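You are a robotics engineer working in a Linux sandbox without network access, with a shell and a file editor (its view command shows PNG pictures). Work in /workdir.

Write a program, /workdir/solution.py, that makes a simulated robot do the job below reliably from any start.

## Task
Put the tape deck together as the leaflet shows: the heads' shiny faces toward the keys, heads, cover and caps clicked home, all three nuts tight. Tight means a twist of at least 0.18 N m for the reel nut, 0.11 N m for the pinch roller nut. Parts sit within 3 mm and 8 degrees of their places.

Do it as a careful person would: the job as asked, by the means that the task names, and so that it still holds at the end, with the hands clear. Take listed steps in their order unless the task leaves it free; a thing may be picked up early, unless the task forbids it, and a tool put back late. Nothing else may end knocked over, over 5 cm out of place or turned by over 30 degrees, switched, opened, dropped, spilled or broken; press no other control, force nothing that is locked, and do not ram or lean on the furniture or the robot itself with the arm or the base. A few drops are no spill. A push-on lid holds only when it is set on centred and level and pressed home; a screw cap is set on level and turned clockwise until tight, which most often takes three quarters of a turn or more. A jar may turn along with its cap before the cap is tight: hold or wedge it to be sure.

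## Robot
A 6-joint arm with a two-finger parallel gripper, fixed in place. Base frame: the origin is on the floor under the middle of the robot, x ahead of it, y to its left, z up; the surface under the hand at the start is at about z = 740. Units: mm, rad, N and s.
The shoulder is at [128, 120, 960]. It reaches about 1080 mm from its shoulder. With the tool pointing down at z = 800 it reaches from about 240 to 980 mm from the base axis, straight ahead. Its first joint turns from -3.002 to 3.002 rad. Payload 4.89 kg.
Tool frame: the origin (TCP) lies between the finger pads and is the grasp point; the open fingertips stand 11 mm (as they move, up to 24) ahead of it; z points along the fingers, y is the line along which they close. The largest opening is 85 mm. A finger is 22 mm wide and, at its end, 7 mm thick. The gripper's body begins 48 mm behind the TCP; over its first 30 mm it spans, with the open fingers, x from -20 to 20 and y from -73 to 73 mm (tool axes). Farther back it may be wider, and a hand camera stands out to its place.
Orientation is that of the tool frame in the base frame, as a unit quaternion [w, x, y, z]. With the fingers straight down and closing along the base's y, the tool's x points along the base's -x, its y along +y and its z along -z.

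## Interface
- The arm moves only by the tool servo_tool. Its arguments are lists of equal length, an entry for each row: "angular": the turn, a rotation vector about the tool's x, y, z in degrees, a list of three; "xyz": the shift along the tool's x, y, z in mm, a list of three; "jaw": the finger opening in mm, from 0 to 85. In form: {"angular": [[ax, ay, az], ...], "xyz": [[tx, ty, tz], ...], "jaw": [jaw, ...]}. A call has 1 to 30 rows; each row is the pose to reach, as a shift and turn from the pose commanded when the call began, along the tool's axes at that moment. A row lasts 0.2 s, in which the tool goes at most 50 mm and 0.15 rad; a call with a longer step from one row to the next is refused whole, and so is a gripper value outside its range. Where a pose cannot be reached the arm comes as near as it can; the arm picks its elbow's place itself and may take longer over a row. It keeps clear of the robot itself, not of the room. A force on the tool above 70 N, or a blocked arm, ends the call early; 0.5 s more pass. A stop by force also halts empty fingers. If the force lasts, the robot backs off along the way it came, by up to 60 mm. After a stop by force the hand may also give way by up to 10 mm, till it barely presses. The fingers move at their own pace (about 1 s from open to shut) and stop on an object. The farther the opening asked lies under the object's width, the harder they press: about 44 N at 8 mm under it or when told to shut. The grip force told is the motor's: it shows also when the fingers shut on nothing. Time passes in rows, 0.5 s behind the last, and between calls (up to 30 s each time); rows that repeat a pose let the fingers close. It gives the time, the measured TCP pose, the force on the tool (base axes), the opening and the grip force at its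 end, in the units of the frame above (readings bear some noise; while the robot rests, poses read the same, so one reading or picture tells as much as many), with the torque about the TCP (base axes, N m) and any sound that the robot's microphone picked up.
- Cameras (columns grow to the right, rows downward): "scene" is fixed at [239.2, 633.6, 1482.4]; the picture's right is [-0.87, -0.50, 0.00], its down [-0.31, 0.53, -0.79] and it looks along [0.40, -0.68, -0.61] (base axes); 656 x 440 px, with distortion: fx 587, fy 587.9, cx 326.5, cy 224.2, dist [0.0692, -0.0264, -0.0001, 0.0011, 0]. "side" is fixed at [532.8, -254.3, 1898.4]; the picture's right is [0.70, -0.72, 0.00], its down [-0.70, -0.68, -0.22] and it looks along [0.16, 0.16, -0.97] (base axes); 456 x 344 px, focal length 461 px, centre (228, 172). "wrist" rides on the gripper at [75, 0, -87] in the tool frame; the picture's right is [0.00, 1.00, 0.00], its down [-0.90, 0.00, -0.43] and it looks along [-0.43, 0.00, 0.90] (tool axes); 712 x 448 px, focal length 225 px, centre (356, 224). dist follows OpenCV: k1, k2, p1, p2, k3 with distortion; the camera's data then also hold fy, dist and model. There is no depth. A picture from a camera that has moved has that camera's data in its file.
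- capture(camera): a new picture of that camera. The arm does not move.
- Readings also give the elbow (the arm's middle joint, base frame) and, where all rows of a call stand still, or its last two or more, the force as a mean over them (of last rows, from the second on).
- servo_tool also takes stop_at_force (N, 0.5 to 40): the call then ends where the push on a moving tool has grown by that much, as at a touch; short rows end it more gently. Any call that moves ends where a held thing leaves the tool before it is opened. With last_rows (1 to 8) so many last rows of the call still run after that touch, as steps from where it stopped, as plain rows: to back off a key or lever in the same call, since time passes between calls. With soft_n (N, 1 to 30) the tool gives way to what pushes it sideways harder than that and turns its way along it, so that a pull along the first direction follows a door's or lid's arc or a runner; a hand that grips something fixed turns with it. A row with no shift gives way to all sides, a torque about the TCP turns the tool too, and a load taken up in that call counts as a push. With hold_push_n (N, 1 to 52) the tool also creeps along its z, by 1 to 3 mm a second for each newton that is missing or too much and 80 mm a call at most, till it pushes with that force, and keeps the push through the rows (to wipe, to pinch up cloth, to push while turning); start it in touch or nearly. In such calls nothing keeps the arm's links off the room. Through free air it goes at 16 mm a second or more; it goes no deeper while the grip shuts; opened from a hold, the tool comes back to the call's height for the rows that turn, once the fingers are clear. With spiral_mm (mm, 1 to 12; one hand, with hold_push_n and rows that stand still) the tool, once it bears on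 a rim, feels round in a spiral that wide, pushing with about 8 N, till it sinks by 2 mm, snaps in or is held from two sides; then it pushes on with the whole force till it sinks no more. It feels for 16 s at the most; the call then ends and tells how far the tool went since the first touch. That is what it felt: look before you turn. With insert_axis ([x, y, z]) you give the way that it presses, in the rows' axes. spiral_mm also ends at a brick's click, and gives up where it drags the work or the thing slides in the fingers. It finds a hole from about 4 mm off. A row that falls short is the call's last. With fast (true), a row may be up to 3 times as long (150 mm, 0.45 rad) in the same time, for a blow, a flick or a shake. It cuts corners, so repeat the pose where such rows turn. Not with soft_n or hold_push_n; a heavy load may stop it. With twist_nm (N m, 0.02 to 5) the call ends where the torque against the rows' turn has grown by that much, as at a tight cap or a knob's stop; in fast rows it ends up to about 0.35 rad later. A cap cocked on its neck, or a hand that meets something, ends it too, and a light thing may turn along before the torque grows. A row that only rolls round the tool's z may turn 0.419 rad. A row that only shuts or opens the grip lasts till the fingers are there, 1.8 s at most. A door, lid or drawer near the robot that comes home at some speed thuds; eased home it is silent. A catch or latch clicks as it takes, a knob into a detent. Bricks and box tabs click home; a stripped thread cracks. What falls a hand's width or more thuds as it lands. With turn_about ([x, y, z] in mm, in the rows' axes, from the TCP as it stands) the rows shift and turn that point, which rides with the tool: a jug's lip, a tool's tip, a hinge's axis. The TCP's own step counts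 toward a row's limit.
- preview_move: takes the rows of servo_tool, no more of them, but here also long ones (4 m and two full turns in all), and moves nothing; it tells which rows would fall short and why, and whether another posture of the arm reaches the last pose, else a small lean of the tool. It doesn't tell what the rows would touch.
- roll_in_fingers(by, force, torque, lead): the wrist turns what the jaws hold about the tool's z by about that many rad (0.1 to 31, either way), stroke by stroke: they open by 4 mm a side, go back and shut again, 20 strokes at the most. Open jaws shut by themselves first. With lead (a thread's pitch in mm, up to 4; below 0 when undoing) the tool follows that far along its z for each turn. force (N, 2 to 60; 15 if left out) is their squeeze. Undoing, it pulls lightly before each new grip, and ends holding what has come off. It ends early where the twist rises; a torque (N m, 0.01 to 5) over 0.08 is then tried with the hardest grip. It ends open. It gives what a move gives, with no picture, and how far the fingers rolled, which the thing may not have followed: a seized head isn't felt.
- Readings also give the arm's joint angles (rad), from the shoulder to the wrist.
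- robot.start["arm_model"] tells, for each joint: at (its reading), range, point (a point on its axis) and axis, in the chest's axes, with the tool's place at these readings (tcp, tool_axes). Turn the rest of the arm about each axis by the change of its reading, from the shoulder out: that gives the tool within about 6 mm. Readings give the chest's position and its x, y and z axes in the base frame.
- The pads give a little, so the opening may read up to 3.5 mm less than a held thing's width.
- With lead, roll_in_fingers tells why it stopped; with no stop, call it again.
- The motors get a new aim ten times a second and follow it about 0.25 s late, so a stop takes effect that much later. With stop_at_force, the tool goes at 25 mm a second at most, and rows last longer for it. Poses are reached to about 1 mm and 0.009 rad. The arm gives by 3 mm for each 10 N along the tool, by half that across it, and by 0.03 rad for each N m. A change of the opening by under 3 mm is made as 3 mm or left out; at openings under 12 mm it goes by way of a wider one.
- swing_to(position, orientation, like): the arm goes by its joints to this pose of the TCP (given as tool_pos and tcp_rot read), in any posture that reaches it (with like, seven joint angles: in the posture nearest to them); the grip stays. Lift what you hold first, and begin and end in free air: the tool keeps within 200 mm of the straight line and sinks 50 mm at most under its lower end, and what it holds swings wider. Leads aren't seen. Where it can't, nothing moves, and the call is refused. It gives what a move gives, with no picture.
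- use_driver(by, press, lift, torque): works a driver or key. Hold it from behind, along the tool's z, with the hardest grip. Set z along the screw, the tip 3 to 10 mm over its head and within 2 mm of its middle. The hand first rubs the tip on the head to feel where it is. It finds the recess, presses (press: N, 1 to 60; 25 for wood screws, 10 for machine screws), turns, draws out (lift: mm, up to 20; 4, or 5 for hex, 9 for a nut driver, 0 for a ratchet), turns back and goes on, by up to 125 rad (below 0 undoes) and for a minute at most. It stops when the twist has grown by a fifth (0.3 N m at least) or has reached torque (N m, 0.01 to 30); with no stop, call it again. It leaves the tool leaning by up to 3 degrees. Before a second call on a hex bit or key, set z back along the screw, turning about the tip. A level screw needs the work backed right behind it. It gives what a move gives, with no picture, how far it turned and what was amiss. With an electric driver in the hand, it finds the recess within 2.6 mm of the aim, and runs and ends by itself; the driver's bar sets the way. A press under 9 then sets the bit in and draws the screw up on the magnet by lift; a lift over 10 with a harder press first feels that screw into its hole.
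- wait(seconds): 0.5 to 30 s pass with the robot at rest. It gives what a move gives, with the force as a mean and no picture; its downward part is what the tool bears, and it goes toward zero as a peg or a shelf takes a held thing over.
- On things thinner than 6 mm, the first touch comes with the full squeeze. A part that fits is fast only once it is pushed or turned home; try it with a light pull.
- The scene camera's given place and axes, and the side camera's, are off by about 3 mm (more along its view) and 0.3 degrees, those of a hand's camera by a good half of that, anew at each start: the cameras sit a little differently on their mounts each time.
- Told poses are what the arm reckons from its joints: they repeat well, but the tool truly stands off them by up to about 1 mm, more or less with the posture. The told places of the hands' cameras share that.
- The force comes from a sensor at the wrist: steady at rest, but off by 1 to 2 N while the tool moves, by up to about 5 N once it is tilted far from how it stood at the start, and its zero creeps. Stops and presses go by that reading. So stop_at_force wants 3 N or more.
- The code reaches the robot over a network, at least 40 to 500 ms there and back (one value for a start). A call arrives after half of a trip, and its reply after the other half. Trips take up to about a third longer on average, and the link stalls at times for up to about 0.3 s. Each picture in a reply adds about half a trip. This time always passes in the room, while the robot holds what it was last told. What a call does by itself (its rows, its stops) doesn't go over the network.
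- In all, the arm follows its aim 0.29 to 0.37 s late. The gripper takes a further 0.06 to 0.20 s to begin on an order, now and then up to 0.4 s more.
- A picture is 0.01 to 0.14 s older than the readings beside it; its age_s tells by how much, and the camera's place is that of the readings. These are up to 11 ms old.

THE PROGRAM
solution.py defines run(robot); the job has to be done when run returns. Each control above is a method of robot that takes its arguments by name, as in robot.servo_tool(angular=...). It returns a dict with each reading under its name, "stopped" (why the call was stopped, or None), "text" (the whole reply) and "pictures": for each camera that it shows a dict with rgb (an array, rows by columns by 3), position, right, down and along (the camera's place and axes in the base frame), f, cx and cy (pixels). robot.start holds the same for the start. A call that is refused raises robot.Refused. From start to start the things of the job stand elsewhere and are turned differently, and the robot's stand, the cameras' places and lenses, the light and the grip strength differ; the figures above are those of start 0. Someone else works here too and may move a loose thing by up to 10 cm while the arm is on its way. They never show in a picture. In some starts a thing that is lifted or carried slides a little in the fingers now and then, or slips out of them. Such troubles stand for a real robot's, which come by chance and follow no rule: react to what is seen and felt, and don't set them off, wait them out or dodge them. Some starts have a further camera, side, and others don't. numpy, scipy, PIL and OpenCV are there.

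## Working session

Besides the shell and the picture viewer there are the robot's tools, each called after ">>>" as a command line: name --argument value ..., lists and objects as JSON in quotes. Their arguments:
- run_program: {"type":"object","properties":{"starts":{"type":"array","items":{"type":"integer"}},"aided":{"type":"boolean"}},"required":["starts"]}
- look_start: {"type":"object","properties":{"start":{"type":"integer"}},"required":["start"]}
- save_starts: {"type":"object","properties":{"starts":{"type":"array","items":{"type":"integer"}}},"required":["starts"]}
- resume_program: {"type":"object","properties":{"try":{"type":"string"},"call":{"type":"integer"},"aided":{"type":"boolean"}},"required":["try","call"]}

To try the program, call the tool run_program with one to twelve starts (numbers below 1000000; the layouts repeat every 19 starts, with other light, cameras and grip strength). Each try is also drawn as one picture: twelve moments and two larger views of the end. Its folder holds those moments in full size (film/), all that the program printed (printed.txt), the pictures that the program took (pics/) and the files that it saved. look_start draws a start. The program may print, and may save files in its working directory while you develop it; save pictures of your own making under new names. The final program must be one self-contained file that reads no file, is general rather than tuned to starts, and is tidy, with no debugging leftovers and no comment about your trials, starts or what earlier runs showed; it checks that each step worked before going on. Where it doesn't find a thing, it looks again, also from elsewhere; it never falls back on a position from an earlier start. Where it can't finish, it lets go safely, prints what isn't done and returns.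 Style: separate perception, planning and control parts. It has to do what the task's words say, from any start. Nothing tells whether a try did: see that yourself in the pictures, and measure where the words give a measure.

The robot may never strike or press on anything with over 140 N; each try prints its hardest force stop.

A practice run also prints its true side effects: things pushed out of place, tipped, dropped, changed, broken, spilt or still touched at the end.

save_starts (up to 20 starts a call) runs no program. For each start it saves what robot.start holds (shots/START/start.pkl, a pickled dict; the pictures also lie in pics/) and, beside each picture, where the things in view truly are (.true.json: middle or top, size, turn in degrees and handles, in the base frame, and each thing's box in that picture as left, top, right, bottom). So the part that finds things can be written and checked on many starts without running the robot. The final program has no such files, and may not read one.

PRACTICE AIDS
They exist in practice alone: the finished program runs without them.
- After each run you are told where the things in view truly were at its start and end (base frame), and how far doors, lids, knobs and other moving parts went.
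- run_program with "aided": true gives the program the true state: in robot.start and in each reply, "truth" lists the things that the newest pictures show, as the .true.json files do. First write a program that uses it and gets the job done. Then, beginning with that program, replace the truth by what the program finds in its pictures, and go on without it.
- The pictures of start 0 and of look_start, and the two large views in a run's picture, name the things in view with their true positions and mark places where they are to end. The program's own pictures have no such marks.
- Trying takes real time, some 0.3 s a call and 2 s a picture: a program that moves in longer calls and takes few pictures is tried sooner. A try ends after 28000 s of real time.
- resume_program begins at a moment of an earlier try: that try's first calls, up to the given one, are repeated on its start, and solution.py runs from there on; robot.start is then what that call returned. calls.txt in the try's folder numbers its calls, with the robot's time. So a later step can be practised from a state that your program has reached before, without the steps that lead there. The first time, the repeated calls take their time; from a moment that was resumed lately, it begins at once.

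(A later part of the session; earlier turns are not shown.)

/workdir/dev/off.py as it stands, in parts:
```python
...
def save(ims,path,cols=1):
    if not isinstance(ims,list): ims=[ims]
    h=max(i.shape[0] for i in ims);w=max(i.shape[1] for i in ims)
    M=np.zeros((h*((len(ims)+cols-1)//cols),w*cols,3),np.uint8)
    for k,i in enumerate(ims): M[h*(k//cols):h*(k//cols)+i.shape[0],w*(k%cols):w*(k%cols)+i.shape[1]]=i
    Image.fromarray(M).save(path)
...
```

View /tmp/a.png

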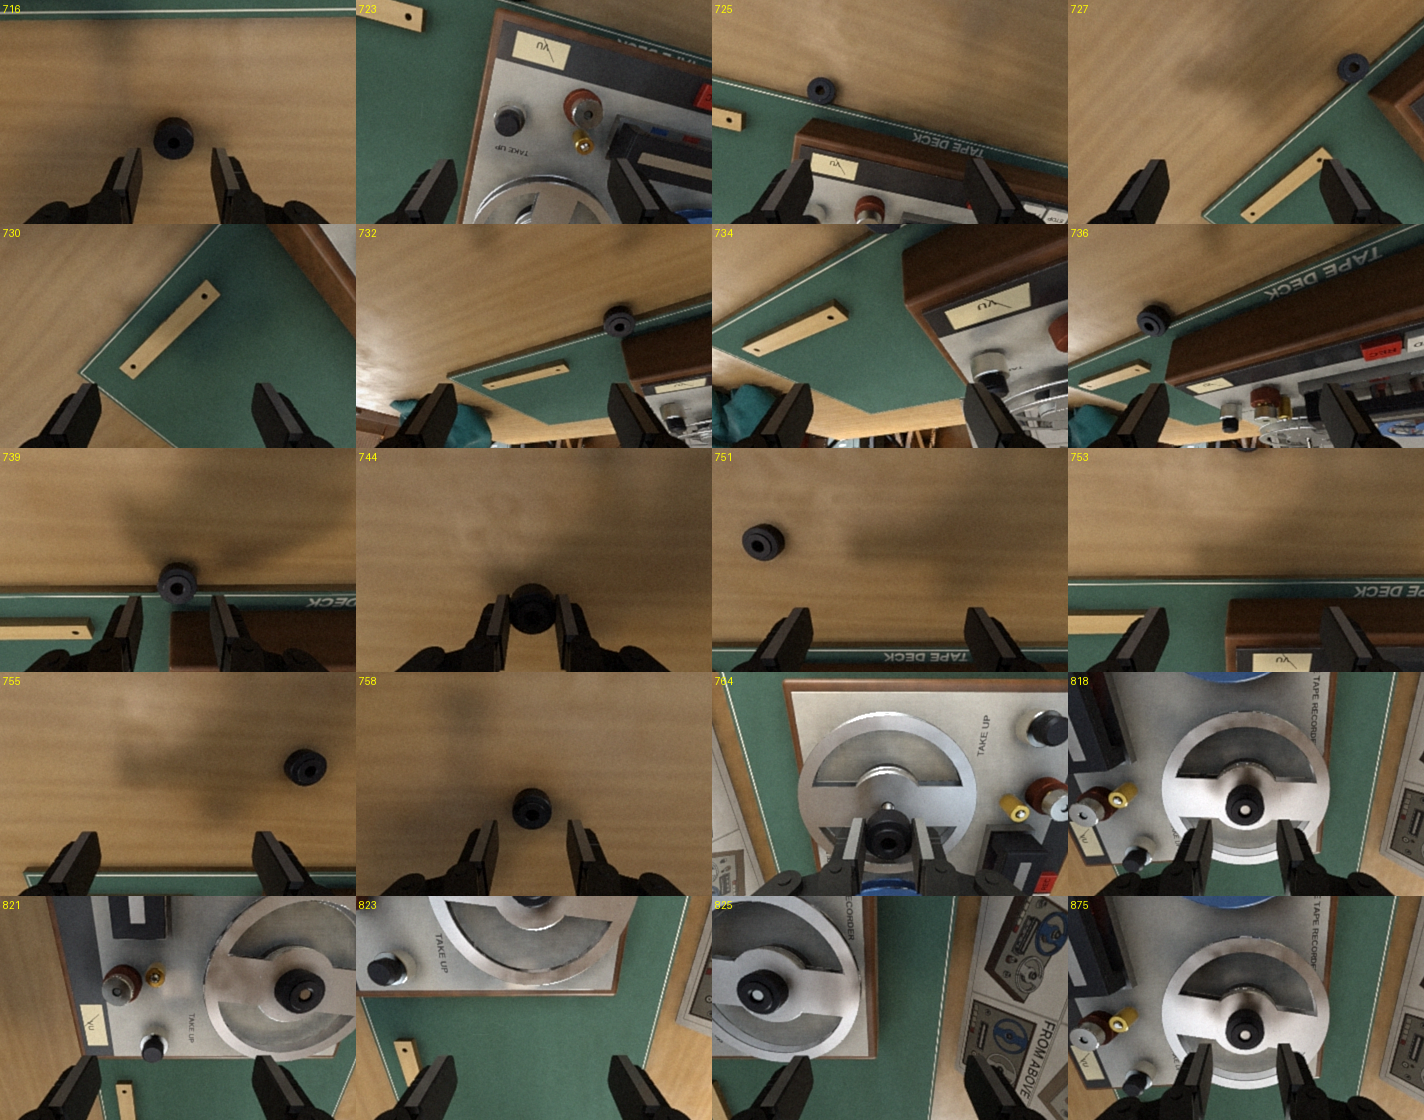

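```bash
cd /workdir; sed -n 1,94p src/b2_parts.py; cat src/b1_models.py; cat > /tmp/m.py <<'E'
from PIL import Image, ImageDraw
import sys
d='runs/025_start1001/pics/'
items=[(716,174,138),(725,110,90),(732,263,95),(736,85,95),(739,177,134),(751,52,94),(755,305,95),(758,176,136),(764,176,162),(818,176,133),(821,302,95),(825,50,95)]
S=Image.new('RGB',(320*4,320*3))
for i,(n,x,y) in enumerate(items):
    x+=178;y+=100
    im=Image.open(f'{d}{n}_wrist.png').convert('RGB').crop((x-32,y-32,x+32,y+32)).resize((320,320),Image.BICUBIC).point(lambda v:int(255*(v/255)**0.55))
    ImageDraw.Draw(im).text((3,3),str(n),fill=(255,255,0))
    S.paste(im,(i%4*320,i//4*320))
S.save('/tmp/a.png')
E
python3 /tmp/m.py
```

```text
@dataclass(eq=False)
class Pinch:
    """A place to take a part: the fingers close `across` it, on a line of contact that runs `along`."""
    width: float
    length: float
    across: np.ndarray = field(default_factory=Y.copy)
    along: np.ndarray = field(default_factory=Z.copy)
    middle: tuple = (0, 0, 0)
    cost: float = 0.0


@dataclass(eq=False)
class Kind:
    """A kind of part. Its frame lies in the middle of its body, z up as it sits on the deck."""
    name: str
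    colour: int
    draw: object        # makes its Shape for a given spacing of the samples
    pinches: list
    rests: list         # the directions that can point up when it lies on level ground
    stands: list        # those of them in which it can be set down safely
    period: float = 0   # the turn about its z after which it looks the same; 0 if it is round
    count: int = 1
    twins: tuple = ()   # turns that leave it looking much the same
    telltale: Shape = None      # the small feature that tells those apart
    holder: np.ndarray = None   # where it may be kept on the mat, in the deck's frame

    @cached_property
    def radius(self):
        return float(np.linalg.norm(self.draw(10.0).corners, axis=1).max())

    @cached_property
    def shape(self):
        return self.draw(1.5 if self.radius < 35 else 2.5)

    @cached_property
    def rough(self):
        return self.draw(3.5 if self.radius < 22 else 7.0)

    @cached_property
    def smallest_footprint(self):
        sizes = np.sort(np.ptp(self.rough.corners, axis=0))
        return 0.75 * (sizes[1] * sizes[2] if len(self.rests) == 1 else sizes[0] * sizes[1])

    @cached_property
    def points(self):
        """Points on its edges and corners, for contact with other things."""
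        return np.r_[self.rough.edges[:, :3], self.rough.corners]


def roller(name, colour, diameter, height, bore, hub=None, count=1):
    def draw(step):
        solids = [cylinder(diameter / 2 - 0.3, (-height / 2, height / 2), colour=colour)]
        core = cylinder(hub or bore, (-height / 2 - 0.1, height / 2 + 0.1), colour=BRASS if hub else None)
        shape = Shape(solids, step, hidden=[core])
        for side in (-1, 1):
            for radius in {bore, hub or bore}:
                shape.circle(radius, side * (height / 2 + 0.1), normal=side * Z)
        return shape

    rests = [Z, X] if diameter < 3 * height else [Z]
    return Kind(name, colour, draw, [Pinch(diameter, height)], rests, [Z], count=count)


def nut(name, colour, diameter, height, bore, count=1):
    """A knurled nut with a narrow boss underneath."""
    top, shoulder = height / 2 - 0.3, 3.5 - height / 2

    def draw(step):
        solids = [cylinder(diameter / 2 - 0.15, (shoulder, top), colour=colour),
                  cylinder(bore + 3.5, (-height / 2, shoulder), colour=colour)]
        return Shape(solids, step).circle(bore, top).circle(bore, -height / 2, normal=-Z)

    return Kind(name, colour, draw, [Pinch(diameter, height - 3.5, middle=(0, 0, 1.75))], [Z, X, -Z], [Z, X],
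                count=count, twins=(turn(X, 180),))


def draw_cap(step):
    shape = Shape([cylinder(8.8, (-6, 4), colour=BLACK)], step, hidden=[cylinder(7, (4, 6), colour=BLACK)])
    return shape.circle(7, 6).circle(3.2, -6, normal=-Z)


def head(name, colour):
    pins = [cylinder(1.5, (-17, -9), x, colour=BRASS) for x in (-4.5, 4.5)]

    def draw(step):
        face = cylinder((7.9, 6), (-8.9, 8.9), 0, -3, colour=SHINY)
        shape = Shape([box((-8, 8), (-3, 9), (-9, 9), colour), face, *pins], step)
        for side in (-1, 1):
            shape.line((side * 8, -3, -9), (side * 8, -3, 9), side * X)
            shape.line((-8, -3, side * 9), (8, -3, side * 9), side * Z)
            shape.line((side * 2.8, -9, -4.1), (side * 2.8, -9, 4.1), -Y)
            shape.line((-2.8, -9, side * 4.1), (2.8, -9, side * 4.1), -Y)


# =====================================================================================
# Models of the things
# =====================================================================================

BLACK, GREY, SHINY, RED, BLUE, BRASS = range(1, 7)

# The deck's frame lies on the mat under the deck's middle: x to the right as seen from the
# keys, y away from the keys.
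TABLE_HEIGHT, MAT_HEIGHT = 740.0, 749.0
TABLE = box((-680, 680), (-394, 420), (-9.1, -9))
WORK_AREA = box((-660, 640), (-386, 350), (-9.1, -9))
MAT = box((-400, 400), (-140, 200), (-9, 0))
MAT_LINES = [*(box((x - 2, x + 2), (-138, 198), (0, 0.1)) for x in (-396, 396)),
             *(box((-398, 398), (y - 2, y + 2), (0, 0.1)) for y in (-136, 196))]
STRIPS = [box((-370, -210), (-112, -88), (0, 10)), box((228, 352), (-112, -88), (0, 10))]
CASE = box((-155, 155), (-125, 125), (0, 58.8))
TOP_PANELS = [box((-146, 146), (-89, 116), (58.8, 59)), box((-146, 92), (-116, -91), (58.8, 59))]
HEAD_PLATE = box((-82, 42), (-72, -34), (58.8, 69))
KEYS = [box((-135.7 + 25 * i, -113.7 + 25 * i), (-112.3, -94.4), (58.8, 64.2)) for i in range(5)]
LEAFLET = box((-260, 260), (0, 60), (-20, 320)).at(shift(0, 218, -9) @ turn(X, -29))
LEAFLET_STAND = box((-240, 240), (300, 440), (-9, 110))
COLLAR_TOP = 62.0
HEAD_ROW = -53.0


@dataclass(frozen=True)
class Post:
    x: float
    y: float
    collar: float
    radius: float
    top: float

    @property
    def solids(self):
        return [cylinder(self.collar, (58.8, COLLAR_TOP), self.x, self.y),
                cylinder(self.radius, (COLLAR_TOP, self.top), self.x, self.y)]


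SPINDLES = [Post(side * 72, 52, 12, 4, 97) for side in (-1, 1)]
GUIDE_POSTS = [Post(side * 126, -50, 6, 3, 84) for side in (-1, 1)]
CAPSTAN = Post(66, -46, 6, 3, 83.5)
PINCH_POST = Post(74, -72, 7, 3, 86)
POSTS = SPINDLES + GUIDE_POSTS + [CAPSTAN, PINCH_POST]
FITTINGS = KEYS + [solid for post in POSTS for solid in post.solids]


def deck_shape(step):
    shape = Shape([HEAD_PLATE] + [post.solids[0] for post in POSTS], step,
                  hidden=[CASE, *KEYS] + [post.solids[1] for post in POSTS])
    shape.rectangle((-147, 147), (-90, 117), 59).rectangle((95, 135), (-112.5, -94), 59)
    for key in KEYS:
        shape.rectangle(*[key.frame[i, 3] + key.half[i] * np.array([-1, 1]) for i in (0, 1)], 64.2)
    for x in (-48, -20, 8):
        shape.rectangle((x - 7, x + 7), (-71, -66), 69)
        shape.circle(1.7, 69, x - 4.5, HEAD_ROW).circle(1.7, 69, x + 4.5, HEAD_ROW)
    return shape.circle(2.7, 69, -73, HEAD_ROW).circle(2.7, 69, 33, HEAD_ROW)


DECK, ROUGH_DECK = deck_shape(2.5), deck_shape(10.0)

HAND_CAMERA = np.array([75.0, 0, -87])
WIDEST = 85.0


def finger_length(opening):
    """How far the fingertips stand ahead of the tool's origin."""
    return float(np.interp(opening, [0, 14, 28, 41, 54, 70, 85], [23.8, 24.4, 23.7, 22.3, 20.2, 16.5, 11.1]))


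@lru_cache(None)
def hand_shape(opening):
    """The gripper in the tool's frame."""
    tip, inner = finger_length(opening), opening / 2
    links = max(62, inner + 32)
    solids = [box((-20, 20), (-links, links), (-98, tip - 64)), cylinder(40, (-170, -88)),
              box((-54, -30), (-18, 18), (-122, -78))]
    for side in (-1, 1):
        for width, across, along in ((11, (0, 7.3), (-38, 0)), (11.5, (6, 13.5), (-34, -8)),
                                     (14, (3, 22), (-42, -28)), (20, (0, 32), (-66, -42))):
            solids.append(box((-width, width), side * (inner + np.array(across)), tip + np.array(along)))
    return Shape(solids, 4.0)


CAMERA_HOUSING = box((-15, 15), (-16, 16), (-26, 3)).at(pose(HAND_CAMERA) @ turn(Y, -25.5))
```

View /tmp/a.png

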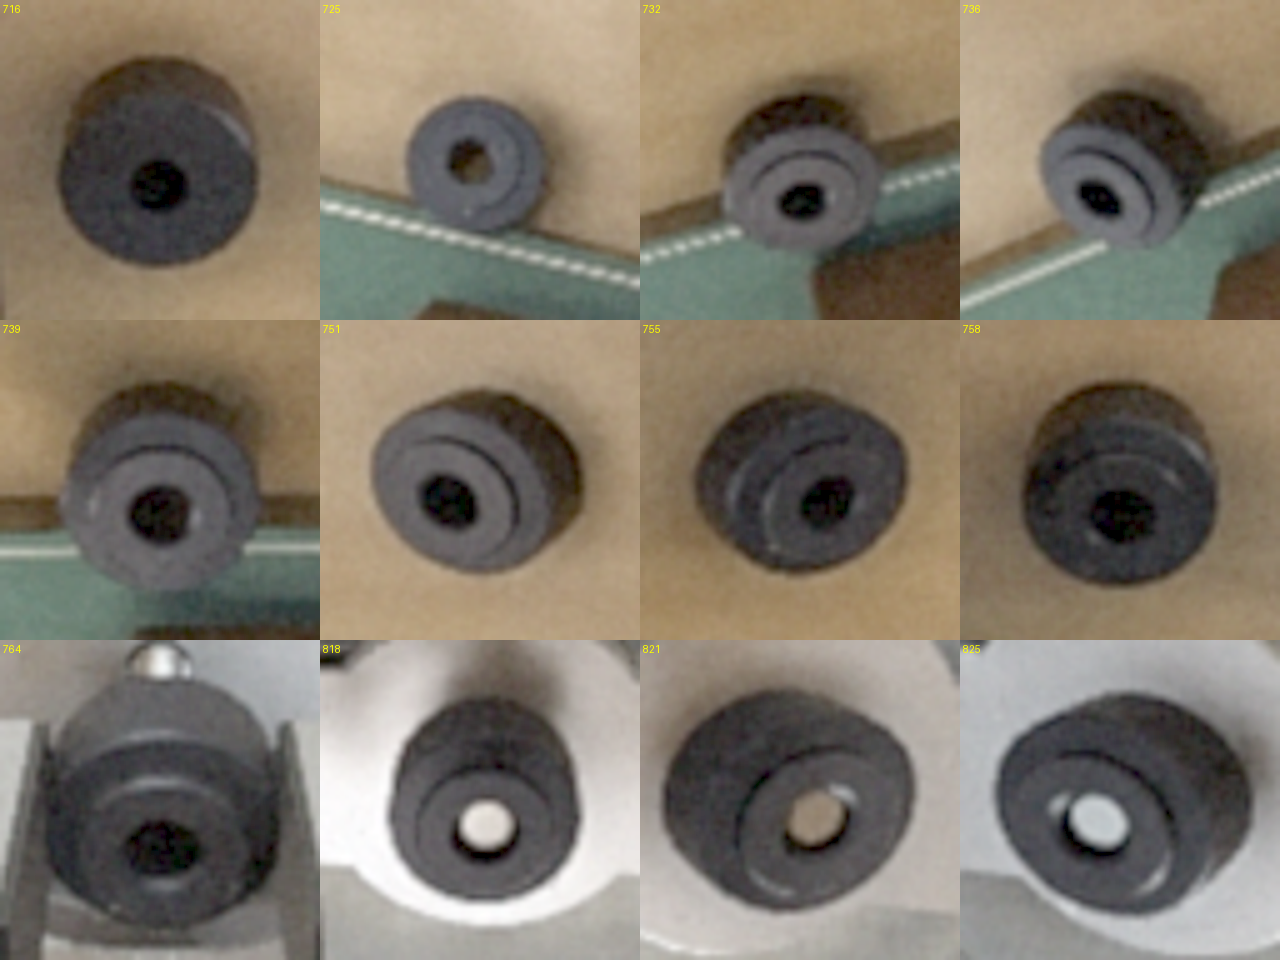

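```bash
cd /workdir; ls dev; cat dev/dbg.py; cat dev/lib.py; cat dev/t37.py; cat runs/025_start1001/pics/751_wrist.json; cat build.sh
```

```text
cal0.npy
cal0.py
dbg.py
e1.py
e2.py
e3.py
e4.py
e5.py
e6.py
e7.py
ed.py
g1.py
g2.py
lg.sh
lib.py
m1.py
m2.py
m3.py
m4.py
mont.py
off.py
slides.py
t1.py
t10.py
t11.py
t12.py
t13.py
t14.py
t15.py
t16.py
t17.py
t18.py
t2.py
t20.py
t21.py
t22.py
t23.py
t24.py
t25.py
t26.py
t27.py
t28.py
t3.py
t30.py
t31.py
t32.py
t33.py
t34.py
t35.py
t36.py
t37.py
t38.py
t39.py
t4.py
t40.py
t5.py
t6.py
t7.py
t8.py
t9.py
t_deck.py
x_data.py
x_nut.py
x_prev.py
xl2.py
xlib.py


# ---- dev instrumentation
import pickle, time, resource
np.set_printoptions(suppress=True, precision=1, linewidth=200)
_LOG=open('log.txt','w'); _PICS=[]; _N=[0]
def _log(*a):
    print(_N[0], *a, file=_LOG, flush=True)
def _wrap(cls,name,fn):
    orig=getattr(cls,name) if isinstance(cls,type) else cls[name]
    def w(*a,**k):
        r=orig(*a,**k); fn(r,*a,**k); return r
    if isinstance(cls,type): setattr(cls,name,w)
    else: cls[name]=w
def _pp(p): return 'None' if p is None else f'{p.kind.name} {p.position} up{np.round(p.frame[2,:3]*10)} s{p.score:.0f} e{p.edges:.2f} c{p.colour:.2f}{" leans" if p.leans else ""}'
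_J=[None]; _INH=[]
def _note(r,arm,rep):
    arm.reply=rep; arm.force=np.array(rep.get('mean force',rep['contact_force']))
    if rep.get('heard') or rep.get('stopped'): _log('  t',rep['time_s'],arm.tool[:3,3],'F',arm.force,'gap',arm.gap,rep.get('heard') or '',(rep.get('stopped') or '').replace('stopped in row','r').split(';')[0][:70],rep.get('the tool went since the first touch',''),rep.get('fingers rolled',''))
_wrap(Arm,'note',_note)
_wrap(Arm,'carry',lambda r,a,sp,tool,*x,**k:r or _log('  carry failed',a.tool[:3,3],tool[:3,3],a.stopped))
_wrap(Arm,'roll',lambda r,arm,*a:arm.stopped and _log('  roll',r,arm.tool[:3,3],arm.reply.get('fingers rolled'),arm.reply.get('strokes'),arm.reply['time_s']))
_wrap(Arm,'push',lambda r,arm,f,*a,**k:_log('  push',f,k,'at',(arm.tool@inverse(_J[0].fitter.hold))[:3,3]-_J[0]._end[:3,3] if _J[0].fitter.part else arm.tool[:3,3]))
_wrap(Bench,'add',lambda r,b,p:_log('add',_pp(p),p in b.loose))
def _plan(r,b,p,seat=None):
    if r: _J[0]._end=r.end.frame
    _log('PLAN',_pp(p),'->',None if r is None else f'{r.end.seat.name if r.end.seat else r.end.frame[:3,3]} up{r.end.frame[2,:3].round()} lean {lean_of(r.start.frame@r.hold):.0f}>{lean_of(r.end.frame@r.hold):.0f} tip{moved(r.hold,[0,0,finger_length(r.width)])} cost {r.cost:.1f} cpu {time.process_time():.0f}')
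    pickle.dump((b.site.deck,b.site.white,_J[0].arm.mount,[(q.kind.name,q.frame,q.score,q.edges,q.colour,q.leans) for q in b.loose],[s.name for s in b.mounted],[c.cells for c in b.clutter]),open(f'state{_N[0]}.pkl','wb'))
_wrap(globals(),'plan_move',_plan)
def _inf(r,pic,site,kind,tool,exp):
    d=r.position-exp[:3,3]; _INH.append((len(_PICS),kind.name,exp)); pickle.dump(_INH,open('inhand.pkl','wb')); a=np.degrees(inverse(tool)[:3,:3]@exp[:3,:3]@twist_between(exp,r.frame))
    _log('  inhand',d,round(a[1]),f'e{r.edges:.2f} c{r.colour:.2f}','pic',len(_PICS),_tr(kind,r))
_wrap(globals(),'in_fingers',_inf)
_wrap(globals(),'deck_in_view',lambda r,p,s:_log('  deck',r[:2,3]-s.deck[:2,3]))
def _tr(kind,r):
    t=[t for t in (_PICS[-1][2] or []) if t.get('name')==kind.name and 'centre' in t]
    if not t: return ''
    c=moved(r.frame,[0,0,-4 if 'head' in kind.name else 0]); t=min(t,key=lambda t:np.linalg.norm(c-t['centre']))
    return f'err{c-t["centre"]} tilt{t["tilt"]}'
_wrap(globals(),'on_seat',lambda r,pics,site,seat:_log('  on_seat',len(pics),(inverse(site.deck@seat.frame)@r.frame)[:3,3],f'e{r.edges:.2f} c{r.colour:.2f}','pic',len(_PICS),_tr(seat.kind,r)))
_wrap(Scout,'is_still_there',lambda r,s,p:_log('  there',r,_LAST[0] and _pp(_LAST[0]),'pic',len(_PICS),_tr(p.kind,p)))
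_LAST=[None]
_wrap(globals(),'refitted',lambda r,*a,**k:_LAST.__setitem__(0,r))
_wrap(Fitter,'lower',lambda r,f,fr,**k:_log('  lower',(f.arm.tool@inverse(f.hold))[:3,3]-fr[:3,3]))
_wrap(Fitter,"press",lambda r,f,s:_log("  pressed",f.arm.sounds))
_wrap(Fitter,'take',lambda r,f,*a:_log('  took gap',f.arm.gap))
_wrap(Scout,'calibrate',lambda r,s,p:_log('calib',round(r,2),s.site.deck[:3,3],s.arm.mount[:3,3],len(p)))
_wrap(Scout,'examine',lambda r,s,sp,*a:_log('examined',len(sp),'missing',[k.name for k in s.bench.missing()],'clutter',[(c.middle.round().tolist(),round(c.radius)) for c in s.bench.clutter]))
_wrap(Arm,'travel',lambda r,a,sp,tool,*x,**k:r or _log('  travel failed',a.tool[:3,3],tool[:3,3],a.stopped))
_print=print
def print(*a,**k):
    if 'file' in k: return _print(*a,**k)
    _log('##',*a)
    if not str(a[0]).startswith('Mounted'): _print(*a)
_run=run; _init=Job.__init__
def _i(self,robot): _J[0]=self; _init(self,robot); _HOOK(self)
Job.__init__=_i
def _HOOK(job): pass
def run(robot):
    class R:
        def __getattr__(s,n):
            v=getattr(robot,n)
            if n not in ('capture','servo_tool','roll_in_fingers','wait'): return v
            def f(**k):
                r=v(**k); _N[0]+=1
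                if n=='capture' and _J[0] and hasattr(_J[0],'arm'): _PICS.append((_J[0].arm.tool,_J[0].arm.gap,r.get('truth'),_N[0]))
                return r
            return f
    try: _run(R())
    finally:
        pickle.dump(_PICS,open('pics.pkl','wb'))
        _log('cpu',time.process_time(),'MB',resource.getrusage(resource.RUSAGE_SELF).ru_maxrss//1024,'sim',_J[0].arm.reply['time_s'])
import pickle,time,json,glob,sys,os
for f in sorted(glob.glob('/workdir/src/[a-e]*.py')): exec(compile(open(f).read(),f,'exec'))
sys.path.insert(0,'/workdir/dev')
from off import load, save
np.set_printoptions(suppress=True,precision=2,linewidth=200)
def loadrun(d):
    d=glob.glob(f'/workdir/runs/{d}')[0]
    deck,mount,log=pickle.load(open(d+'/log.pkl','rb'))
    fs=sorted(glob.glob(d+'/pics/*wrist.png'))[1:]
    out=[]
    for f,l in zip(fs,log):
        p=Picture(load(f),mount,[s.at(l[1]) for s in hand_shape(round(min(85,l[2]))).solids]); p.tag=l[0]; p.file=f; p.log=l; out.append(p)
    return deck,mount,out
def overlay(p,sh,T,sc=8,w=32,c=None,h=None):
    c=p.project(T[:3,3] if c is None else c); h=h or w; x0,y0=int(c[0])-w,int(c[1])-h
    im=cv2.warpAffine(p.rgb,np.array([[sc,0,-x0*sc],[0,sc,-y0*sc]],float),(int(2*w*sc),int(2*h*sc)),flags=cv2.INTER_CUBIC)
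    if sh is not None:
      for q in (p.project(visible_edges(p,sh,T)[0])-[x0,y0])*sc:
        if 0<=q[0]<im.shape[1]-1 and 0<=q[1]<im.shape[0]-1: im[int(q[1]):int(q[1])+1+(sc>3),int(q[0]):int(q[0])+1+(sc>3)]=(0,255,0)
    return im
def S(step=2.03): return Shape([],step,hidden=[box((0,1),(0,1),(-999,-998))])
def groups(ps):
    out=[]
    for p in ps:
        if isinstance(p.tag,str): continue
        if out and np.allclose(out[-1][0],p.tag[0]): out[-1][2].append(p)
        else: out.append([p.tag[0],p.tag[1],[p]])
    return out
def truth(s):
    out=[]
    for f in glob.glob(f'/workdir/shots/{s}/pics/*.true.json'):
        for t in json.load(open(f))['things']:
            if not any(t['centre']==o['centre'] for o in out): out.append(t)
    return out
def near(ps,c): return min(groups(ps),key=lambda g:np.linalg.norm(g[0]-c))[2]
BY={k.name:k for k in KINDS}
def loadsite(d):
    deck,mount,ps=loadrun(d); c='/tmp/cal_'+d+'.pkl'
    if not os.path.exists(c):
        for p in ps: p.frame=p.told
        pickle.dump(calibrate(ps[:16],placed(deck,[*deck[:2,3],749.])),open(c,'wb'))
    deck,mount=pickle.load(open(c,'rb'))
    for p in ps: p.frame=p.told@mount; p.tidy()
    site=Site(deck,white_of(ps[:4],deck))
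    for p in ps: p.blockers.append(site.case)
    return site,ps
class Run:
    def __init__(s,d):
        s.d=glob.glob(f'/workdir/runs/{d}')[0]; s.log=pickle.load(open(s.d+'/pics.pkl','rb')) if os.path.exists(s.d+'/pics.pkl') else []
        s.fs=sorted(glob.glob(s.d+'/pics/*wrist.png')); s.fs=s.fs[len(s.fs)-len(s.log):]
        s.states=sorted(int(os.path.basename(f)[5:-4]) for f in glob.glob(s.d+'/state*.pkl'))
    def bench(s,call=10**9):
        n=max([k for k in s.states if k<=call] or s.states[:1]); deck,white,s.mount,loose,mounted,clutter=pickle.load(open(f'{s.d}/state{n}.pkl','rb'))
        b=Bench(Site(deck,white)); b.loose=[Part(BY[l[0]],*l[1:]) for l in loose]; b.clutter=[Spot(c) for c in clutter]
        for st in STEPS:
            for seat in st:
                if seat.name in mounted: b.mounted[seat]=Part(seat.kind,deck@seat.frame)
        return b
    def pic(s,n):
        tool,gap,tr,call=s.log[n-1]; b=s.bench(call)
        p=Picture(load(s.fs[n-1]),s.mount,[x.at(tool) for x in hand_shape(round(min(85,max(0,gap)))).solids]+[b.site.case]); p.tool,p.gap,p.truth,p.bench,p.call=tool,gap,tr,b,call
        return p
SEAT={s.name:s for st in STEPS for s in st}
def show(rows): 
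    w=max(sum(i.shape[1] for i in r) for r in rows)
    rows=[np.hstack(r) for r in rows]; cv2.imwrite('/tmp/a.png',np.vstack([np.pad(r,((0,0),(0,w-r.shape[1]),(0,0))) for r in rows])[...,::-1])
exec(open('/workdir/dev/lib.py').read())
def triples(r,lo,hi,spots):
    n=lo; out=[]
    while n+2<=hi:
        T=[r.log[i-1][0] for i in (n,n+1,n+2)]; e=[moved(t,HAND_CAMERA) for t in T]
        h=np.linalg.norm(e[0]-e[2])/1.2
        if abs(e[0][2]-e[1][2])<3.5 and abs(e[0][2]-e[2][2])<3.5 and 130<h<300 and angle_between(T[0][:3,0],T[2][:3,0])<2 and abs(np.linalg.norm(e[0]-e[1])-np.linalg.norm(e[2]-e[1]))<6:
            pitch=lean_of(T[1]); yaw=heading(-T[1][:3,0])
            c=e[1]-h*moved(turn(Z,yaw),[-math.tan(math.radians(pitch-8)),0,1])
            out.append((c,(n,n+1,n+2))); n+=3
        else: n+=1
    return out
if __name__=='__main__':
  for d in sys.argv[1:]:
    r=Run(d); t00=time.process_time(); first=r.states[0]; hi=max(n for n in range(1,len(r.log)+1) if r.log[n-1][3]<=first)
    b=r.bench(0); site=b.site
    offs=[np.array(l.split('err[')[1].split(']')[0].split(),float) for l in open(r.d+'/log.txt') if 'there True' in l and 'err[' in l]; off=np.median(offs,0)
    spots=find_spots([r.pic(n) for n in range(5,17)],site); got=[]; tr={}
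    for n in range(1,hi+1):
        for t in r.log[n-1][2] or []:
            if 'centre' in t and t['name'] in BY: tr[(t['name'],tuple(np.round(np.array(t['centre'])/8)))]=t
    tr=list(tr.values()); rec=[]

    for c,ns in triples(r,17,hi,spots):
        sp=min(spots,key=lambda q:np.linalg.norm(q.middle-c)); t0=time.process_time()
        if np.linalg.norm(sp.middle-c)>20: continue
        pics=[r.pic(n) for n in ns]
        for p in recognise(pics,site,sp,[k for k in KINDS for _ in range(k.count)]):
            o={'head':-4,'cover':-4}.get(p.kind.name.split()[-1],0); cc=moved(p.frame,[0,0,o]); tl=angle_between(p.frame[:3,2],Z)
            t=min(tr,key=lambda t:np.linalg.norm(cc-t['centre'])); dd=cc-t['centre']-off; got.append((p,t))
            v=votes(pics,site,p.kind.shape,p.frame); ratio=p.score/(v[3]+.5*v[1])
            bad=t['name']!=p.kind.name or np.linalg.norm(dd)>2.8 or abs(tl-t['tilt'])>6
            if p.kind is PINCH_NUT and np.linalg.norm(dd)>15: bad=False
            rec.append((p.kind.name,bad,p.score,p.edges,p.colour,ratio,p.leans))
            if bad or p.edges<0.36:
                print('  ','BAD' if bad else 'weak',ns[0],p.kind.name,'|',t['name'] if t['name']!=p.kind.name else '',cc.round(),dd.round(1),round(tl),t['tilt'],f's{p.score:.0f} e{p.edges:.2f} c{p.colour:.2f} r{ratio:.2f} {time.process_time()-t0:.1f}s')
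    print(d,'missing',[(t['name'],t['centre']) for t in tr if not any(np.linalg.norm(np.subtract(t['centre'],u['centre']))<3 and p.kind.name==t['name'] for p,u in got)],f'{time.process_time()-t00:.0f}s',len(got),flush=True)
    pickle.dump(rec,open(f'/tmp/rec_{d}.pkl','wb'))
{"position": [430.9, -8.3, 920.0], "right": [-0.0005, 1.0, -0.0037], "down": [0.9043, 0.002, 0.4271], "along": [0.4271, -0.0031, -0.9043], "f": 225.3, "cx": 356.0, "cy": 224.0, "age_s": 0.025}cd /workdir; cat src/*.py "$@" > solution.py; python -m pyflakes solution.py 2>/dev/null; python -c "import ast;ast.parse(open('/workdir/solution.py').read())"; wc -l solution.py
```

```bash
cd /workdir; cat src/c1_picture.py; sed -n 150,281p src/a_geometry.py
```

```text
# =====================================================================================
# Perception
# =====================================================================================

FAINT_EDGE = 0.035   # relative contrast per pixel that counts as half an edge
DIRECTIONS = 8
SPOT_CELL, SMALLEST_SPOT = 2.0, 70.0


class Picture:
    """A picture with its camera. `blockers` are solids that may stand in front of a thing."""

    def __init__(self, data, mount=np.eye(4), blockers=()):
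        self.rgb = np.ascontiguousarray(data["rgb"])
        axes = np.stack([data["right"], data["down"], data["along"]], 1)
        self.told = pose(data["position"], Rotation.from_matrix(axes).as_matrix())
        self.frame = self.told @ mount
        self.focal = np.array([data["f"], data.get("fy", data["f"])])
        self.centre = np.array([data["cx"], data["cy"]]) - 0.5
        self.distortion = data.get("dist")
        self.blockers = list(blockers)
        self.foreground = self.evidence = None

    @property
    def eye(self):
        return self.frame[:3, 3]

    def project(self, points, widest=4.0):
        local = (points - self.eye) @ self.frame[:3, :3]
        flat = np.clip(local[..., :2] / np.maximum(local[..., 2:], 1e-3), -widest, widest)
        if self.distortion is not None:
            square = np.minimum((flat ** 2).sum(-1, keepdims=True), 1.5)
            flat = flat * (1 + self.distortion[0] * square + self.distortion[1] * square ** 2)
        return flat * self.focal + self.centre

    def inside(self, pixels, border=2):
        size = np.array(self.rgb.shape[1::-1])
        return ((pixels >= border) & (pixels < size - 1 - border)).all(-1)

    def sees(self, points):
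        seen = self.inside(self.project(points))
        if not seen.any():
            return seen
        low, high = points[seen].min(0), points[seen].max(0)
        sight = (low + high) / 2 - self.eye
        for solid in self.blockers:
            offset = solid.frame[:3, 3] - self.eye
            share = np.clip(offset @ sight / (sight @ sight), 0, 1)
            if np.linalg.norm(offset - share * sight) < np.linalg.norm(solid.half) + np.linalg.norm(high - low) / 2:
                seen[seen] = ~solid.hides(points[seen], self.eye)
        return seen

    def tidy(self):
        """Drop what was worked out from the picture, to save memory."""
        self.evidence = None
        for name in ("gradient", "light", "edge_maps"):
            self.__dict__.pop(name, None)

    def foreground_of(self, site):
        if self.foreground is None:
            self.foreground = foreground(self, site)
        return self.foreground

    @cached_property
    def gradient(self):
        """Change per pixel of the three colours along the rows and along the columns."""
        smooth = cv2.GaussianBlur(self.rgb.astype(np.float32), (0, 0), 0.7)
        return [cv2.Scharr(smooth, cv2.CV_32F, *order, scale=1 / 32) for order in ((1, 0), (0, 1))]

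    @cached_property
    def light(self):
        """Local brightness, by which contrasts are divided so that edges in shade count too."""
        return cv2.GaussianBlur(self.rgb.mean(2).astype(np.float32), (0, 0), 2.5) + 40

    @cached_property
    def edge_maps(self):
        """For each direction, how surely an edge running that way passes near each pixel."""
        gx, gy = self.gradient
        xx, xy, yy = [(a * b).sum(2) / self.light ** 2 for a, b in ((gx, gx), (gx, gy), (gy, gy))]
        maps, kernel = [], cv2.getStructuringElement(cv2.MORPH_CROSS, (3, 3))
        for angle in np.arange(DIRECTIONS) * math.pi / DIRECTIONS:
            c, s = math.cos(angle), math.sin(angle)
            along = np.maximum(c * c * xx + 2 * c * s * xy + s * s * yy, 0)
            straight = np.maximum(np.sqrt(np.maximum(xx + yy - along, 0)) - np.sqrt(along), 0) ** 2
            maps.append(cv2.GaussianBlur(cv2.dilate(straight / (straight + FAINT_EDGE ** 2), kernel), (0, 0), 1.0))
        return np.array(maps)


def sample(image, pixels):
    """Bilinear values of an image at an array (rows, columns, 2) of pixel positions."""
    return cv2.remap(image, pixels.astype(np.float32), None, cv2.INTER_LINEAR,
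                     borderMode=cv2.BORDER_REPLICATE)


def visible_edges(picture, shape, frame):
    """Points and tangents, in the base frame, of the model's edge samples that are in view."""
    edges = shape.edges[shape.edges_seen(moved(inverse(frame), [picture.eye]))[1]]
    points = moved(frame, edges[:, :3])
    seen = picture.sees(points)
    return points[seen], edges[seen, 3:6] @ frame[:3, :3].T


def edge_support(pictures, shape, frame, offsets):
    """The share of the model's edges that the pictures show, for each shift of the model."""
    found, total = np.zeros(len(offsets)), 1e-6
    for picture in pictures:
        points, tangents = visible_edges(picture, shape, frame)
        along = picture.project(points + tangents) - picture.project(points)
        direction = np.round(np.arctan2(along[:, 1], along[:, 0]) * DIRECTIONS / np.pi).astype(int)
        pixels = np.round(picture.project(points + offsets[:, None])).astype(int)
        columns, rows = np.clip(pixels, 0, np.array(picture.rgb.shape[1::-1]) - 1).transpose(2, 0, 1)
        lengths = np.linalg.norm(along, axis=1)
        found += picture.edge_maps[direction % DIRECTIONS, rows, columns] @ lengths
        total += lengths.sum()
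    return found / total


@dataclass
class EdgeMatch:
    """Model edge samples in one picture and how far off the picture's own edges lie."""
    points: np.ndarray
    pulls: np.ndarray       # pixels across the edge for each mm that the point moves
    offsets: np.ndarray     # pixels
    lengths: np.ndarray     # pixels
    strengths: np.ndarray   # 0 to 1
    reach: float

    @property
    def weights(self):
        return self.strengths * np.minimum(self.lengths, 3) / (1 + (self.offsets / (0.35 * self.reach)) ** 2)

    def rows(self, frame):
        """How the offsets change with a small motion of the points in the axes of `frame`."""
        pulls = self.pulls @ frame[:3, :3]
        return np.c_[pulls, np.cross(moved(inverse(frame), self.points), pulls)]


def match_edges(picture, shape, frame, reach):
    """Look up to `reach` pixels to both sides of each visible model edge for a real one."""
    points, tangents = visible_edges(picture, shape, frame)
    if not len(points):
        return EdgeMatch(points, points, *np.zeros((3, 0)), reach)
    pixels = picture.project(points)
    along = picture.project(points + tangents) - pixels
    across = unit(along) @ [[0, 1], [-1, 0]]
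    steps = np.arange(-reach - 0.5, reach + 0.6, 0.5)
    spots = pixels[:, None] + steps[:, None] * across[:, None]
    light = sample(picture.light, pixels[:, None])[..., None]
    gx, gy = [sample(image, spots) / light for image in picture.gradient]
    nx, ny = across[:, 0, None, None], across[:, 1, None, None]
    contrast = np.linalg.norm(gx * nx + gy * ny, axis=2)
    straight = np.maximum(contrast - 0.7 * np.linalg.norm(gx * ny - gy * nx, axis=2), 0)[:, 1:-1]
    before, middle, after = contrast[:, :-2], contrast[:, 1:-1], contrast[:, 2:]
    strength = straight ** 2 / (straight ** 2 + FAINT_EDGE ** 2) * ((middle >= before) & (middle > after))
    best = (strength * straight ** 0.3 * np.exp(-(steps[1:-1] / reach) ** 2)).argmax(1)
    before, middle, after, strength = [values[np.arange(len(best)), best]
                                       for values in (before, middle, after, strength)]
    peak = np.clip(0.25 * (after - before) / (2 * middle - before - after + 1e-9), -0.3, 0.3)
    pulls = np.stack([((picture.project(points + 0.1 * axis) - pixels) * across).sum(1) * 10
                      for axis in (X, Y, Z)], 1)
    return EdgeMatch(points, pulls, steps[1:-1][best] + peak, np.linalg.norm(along, axis=1), strength, reach)


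def least_squares(rows, matches, stiffness, drift=0.0):
    """The step that best removes the offsets; `stiffness` pulls `drift` + step toward zero."""
    rows, stiffness = np.concatenate(rows), np.array(stiffness, float)
    weights = np.concatenate([match.weights for match in matches])
    offsets = np.concatenate([match.offsets for match in matches])
    return np.linalg.solve(rows.T @ (rows * weights[:, None]) + np.diag(stiffness),
                           rows.T @ (weights * offsets) - stiffness * drift)


def fitted(pictures, shape, frame, reaches, stiffness, axes=np.eye(4), is_anchored=False):
    """The pose moved onto the pictures' edges.

    `stiffness` resists shifts and turns in the frame `axes`: of each step, or if anchored of their sum.
    """
    drift = np.zeros(6)
    for reach in reaches:
        basis = placed(axes, frame[:3, 3])
        matches = [match_edges(picture, shape, frame, reach) for picture in pictures]
        step = least_squares([match.rows(basis) for match in matches], matches, stiffness, drift * is_anchored)
        frame, drift = basis @ small_motion(step) @ inverse(basis) @ frame, drift + step
    return frame


def edge_fit(pictures, shape, frame):
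    """The share of the model's edges that lie closely on edges of the pictures."""
    matches = [match_edges(picture, shape, frame, 1.5) for picture in pictures]
    found = sum((m.lengths * m.strengths * np.exp(-(m.offsets / 0.8) ** 2)).sum() for m in matches)
    return found / (sum(m.lengths.sum() for m in matches) + 20)


def grid(xs, ys, z=0.0):
    """Points (rows, columns, 3) of a level grid."""
    x, y = np.meshgrid(xs, ys)
    return np.stack([x, y, z + np.zeros_like(x, float)], -1)


def offsets_around(radius, step):
    ticks = np.arange(-round(radius / step), round(radius / step) + 1) * step
    offsets = grid(ticks, ticks).reshape(-1, 3)
    return offsets[np.linalg.norm(offsets, axis=1) <= 1.1 * radius]


def spot_deck(pictures):
    """The deck's rough pose, from the green of the mat and the white of its top."""
    cell = 8.0
    xs, ys = np.arange(-1100, 1500, cell), np.arange(-1300, 1300, cell)
    green, white = np.zeros((2, len(ys), len(xs)), np.float32)
    for picture in pictures:
        rgb = picture.rgb.astype(np.float32)
        greenness = np.clip(10 * (rgb[..., 1] - rgb[..., 0]) / (rgb[..., 1] + rgb[..., 0] + 20), -1, 1)
        whiteness = np.clip(5 * (rgb.min(2) / (rgb.max(2) + 40) - 0.5), -1, 1)
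        for total, image, height in ((green, greenness, 0), (white, whiteness, 2 * CASE.half[2])):
            points = grid(xs, ys, MAT_HEIGHT + height)
            total += sample(image, picture.project(points)) * picture.sees(points)
    ticks = np.arange(-64, 65) * cell
    best = (-np.inf, None)
    for yaw in range(0, 360, 3):
        points = moved(turn(Z, -yaw), grid(ticks, ticks, -1))
        on_mat, near_mat = MAT.distance(points) < 0, MAT.distance(points) < 50
        on_case = CASE.distance(points + 2 * Z) < 0
        score = (cv2.filter2D(green, -1, (2.0 * (on_mat & ~on_case) - near_mat).astype(np.float32))
                 + cv2.filter2D(white, -1, (on_case * np.sign(points[..., 1] + 90)).astype(np.float32)))
        row, column = np.unravel_index(score.argmax(), score.shape)
        if score[row, column] > best[0]:
            best = (score[row, column], shift(xs[column], ys[row], MAT_HEIGHT) @ turn(Z, yaw))
    return best[1]


def calibrate(pictures, deck):
    """The deck's pose and the hand camera's offset on its mount, from views all round."""
    offsets = offsets_around(24, 2.0)
    trials = [deck @ turn(Z, yaw) for yaw in np.arange(-4, 4.1, 1.0)]
    support = np.array([edge_support(pictures, ROUGH_DECK, trial, offsets) for trial in trials])
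    trial, offset = np.unravel_index(support.argmax(), support.shape)
    deck, mount = pose(offsets[offset]) @ trials[trial], np.zeros(6)
    for reach in (5, 4, 3, 2, 2, 1.5, 1.5, 1.5, 1.5):
        for picture in pictures:
            picture.frame = picture.told @ small_motion(mount)
        matches = [match_edges(picture, DECK, deck, reach) for picture in pictures]
        rows = [np.c_[match.rows(deck), -match.rows(picture.frame)] for match, picture in zip(matches, pictures)]
        step = least_squares(rows, matches, [1, 1, 1e9, 1e12, 1e12, 1] + [2] * 3 + [1e6] * 3, np.r_[[0] * 6, mount])
        deck, mount = deck @ small_motion(step[:6]), mount + step[6:]
    return deck, small_motion(mount)


def white_of(pictures, deck):
    """The colour of the deck's white top, by which the colour cast and the exposure are taken out."""
    points = moved(deck, grid(np.arange(-130, 131, 10), np.arange(-20, 111, 10), 59).reshape(-1, 3))
    colours = [sample(picture.rgb, picture.project(points)[None])[0][picture.sees(points)] for picture in pictures]
    return np.median(np.concatenate(colours), 0).astype(np.float32)
        points, normals = [], []
        ring = self.outline(max(8, int(2 * np.pi * self.half[:2].max() / step)))
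        xs, ys, zs = [spaced(-h, h, step) for h in self.half]
        for a, b in zip(ring, np.roll(ring, -1, 0)):
            length = np.linalg.norm(b - a)
            for share in spaced(0, 1, step / length):
                points += [[*(a + share * (b - a)), z] for z in zs]
                normals += [[(b - a)[1] / length, (a - b)[0] / length, 0]] * len(zs)
        for x in xs:
            for y in ys:
                if not self.is_round or math.hypot(x / self.half[0], y / self.half[1]) < 0.9:
                    points += [[x, y, self.half[2]], [x, y, -self.half[2]]]
                    normals += [Z, -Z]
        return moved(self.frame, points), np.array(normals) @ self.frame[:3, :3].T

    def at(self, frame):
        return Solid(frame @ self.frame, self.half, self.is_round, self.colour)

    def grown(self, amount):
        return Solid(self.frame, self.half + amount, self.is_round, self.colour)


def spaced(start, end, step):
    """Middles of equal pieces, about `step` long, of an interval."""
    count = max(1, round(abs(end - start) / step))
    return start + (np.arange(count) + 0.5) * (end - start) / count


def box(xs, ys, zs, colour=None):
    limits = np.array([xs, ys, zs], float)
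    return Solid(pose(limits.mean(1)), np.abs(limits[:, 1] - limits[:, 0]) / 2, False, colour)


def cylinder(radius, zs, x=0.0, y=0.0, colour=None):
    half = [*np.broadcast_to(radius, 2), abs(zs[1] - zs[0]) / 2]
    return Solid(shift(x, y, sum(zs) / 2), half, True, colour)


class Shape:
    """Solids and painted marks, with samples of the edges that a picture can show."""

    def __init__(self, solids, step=2.0, hidden=()):
        self.solids, self.step = list(solids) + list(hidden), step
        self._samples = []
        for solid in solids:
            self._add_solid(solid)

    def _add_solid(self, solid):
        count = int(np.clip(2 * np.pi * solid.half[:2].max() / self.step, 12, 90))
        ring, height, rotation = solid.outline(count), solid.half[2], solid.frame[:3, :3]
        sides = unit(np.c_[np.roll(ring, -1, 0) - ring, np.zeros(len(ring))])
        normals = np.cross(sides, Z) @ rotation.T
        bulge = 1 / math.cos(math.pi / count) if solid.is_round else 1
        for i, (a, b) in enumerate(zip(ring, np.roll(ring, -1, 0))):
            for side in (-1, 1):
                self.line(*moved(solid.frame, [[*a * bulge, side * height], [*b * bulge, side * height]]),
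                          normals[i], side * rotation[:, 2])
            self.line(*moved(solid.frame, [[*a, -height], [*a, height]]),
                      normals[i - 1], normals[i], solid.is_round)

    def line(self, a, b, normal=Z, other=None, smooth=False):
        """An edge between two faces; a smooth one shows only where it is on the outline."""
        a, b = np.array(a, float), np.array(b, float)
        shares = spaced(0, 1, self.step / np.linalg.norm(b - a))
        for share in shares:
            self._samples.append([*(a + share * (b - a)), *(b - a) / len(shares), *normal,
                                  *(normal if other is None else other), smooth])
        return self

    def rectangle(self, xs, ys, z):
        ring = [[xs[0], ys[0], z], [xs[1], ys[0], z], [xs[1], ys[1], z], [xs[0], ys[1], z]]
        for a, b in zip(ring, ring[1:] + ring[:1]):
            self.line(a, b)
        return self

    def circle(self, radius, z, x=0.0, y=0.0, normal=Z, arc=(0, 360)):
        span = math.radians(arc[1] - arc[0])
        count = max(12, round(radius * span / self.step))
        angles = math.radians(arc[0]) + np.arange(count + 1) * span / count
        radius /= math.cos(span / count / 2)
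        ring = np.stack([x + radius * np.cos(angles), y + radius * np.sin(angles), z + 0 * angles], 1)
        for a, b in zip(ring, ring[1:]):
            self.line(a, b, normal)
        return self

    def outside(self, points):
        return np.min([solid.distance(points) for solid in self.solids], 0) > 0

    @cached_property
    def edges(self):
        """Rows of point, tangent (as long as the sample), the two face normals and smoothness."""
        samples = np.array(self._samples, float)
        points, first, second = samples[:, :3], samples[:, 6:9], samples[:, 9:12]
        return samples[self.outside(points + 0.5 * first - 0.2 * second)
                       & self.outside(points + 0.5 * second - 0.2 * first)]

    @cached_property
    def faces(self):
        """Rows of point, normal, area and colour for samples on the coloured solids."""
        rows = [np.zeros((0, 8))]
        for solid in self.solids:
            if solid.colour:
                points, normals = solid.surface(1.2 * self.step)
                x, y, z = 2 * solid.half
                area = (math.pi / 4 if solid.is_round else 1) * 2 * (x * y + y * z + z * x) / len(points)
                rows.append(np.c_[points, normals, np.tile([area, solid.colour], (len(points), 1))])
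        rows = np.concatenate(rows)
        return rows[self.outside(rows[:, :3] + 0.05 * rows[:, 3:6])]

    @cached_property
    def corners(self):
        return np.concatenate([solid.corners for solid in self.solids])

    def unhidden(self, points, eyes, facing):
        """Of the eye and point pairs marked in `facing`, those that no own solid comes between."""
        eye, point = np.nonzero(facing)
        for solid in self.solids if len(self.solids) > 1 else ():
            clear = ~solid.hides(points[point], eyes[eye])
            eye, point = eye[clear], point[clear]
        return eye, point

    def edges_seen(self, eyes):
        """Index pairs (eye, edge sample) that see each other; eyes are in the shape's frame."""
        edges = self.edges
        first, second = [eyes @ normals.T > (edges[:, :3] * normals).sum(1)
                         for normals in (edges[:, 6:9], edges[:, 9:12])]
        return self.unhidden(edges[:, :3], eyes, np.where(edges[:, 12] > 0, first ^ second, first | second))

    def faces_seen(self, eyes):
        """Index pairs (eye, face sample) that see each other."""
        points, normals = self.faces[:, :3], self.faces[:, 3:6]
        return self.unhidden(points, eyes, eyes @ normals.T > (points * normals).sum(1))
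```

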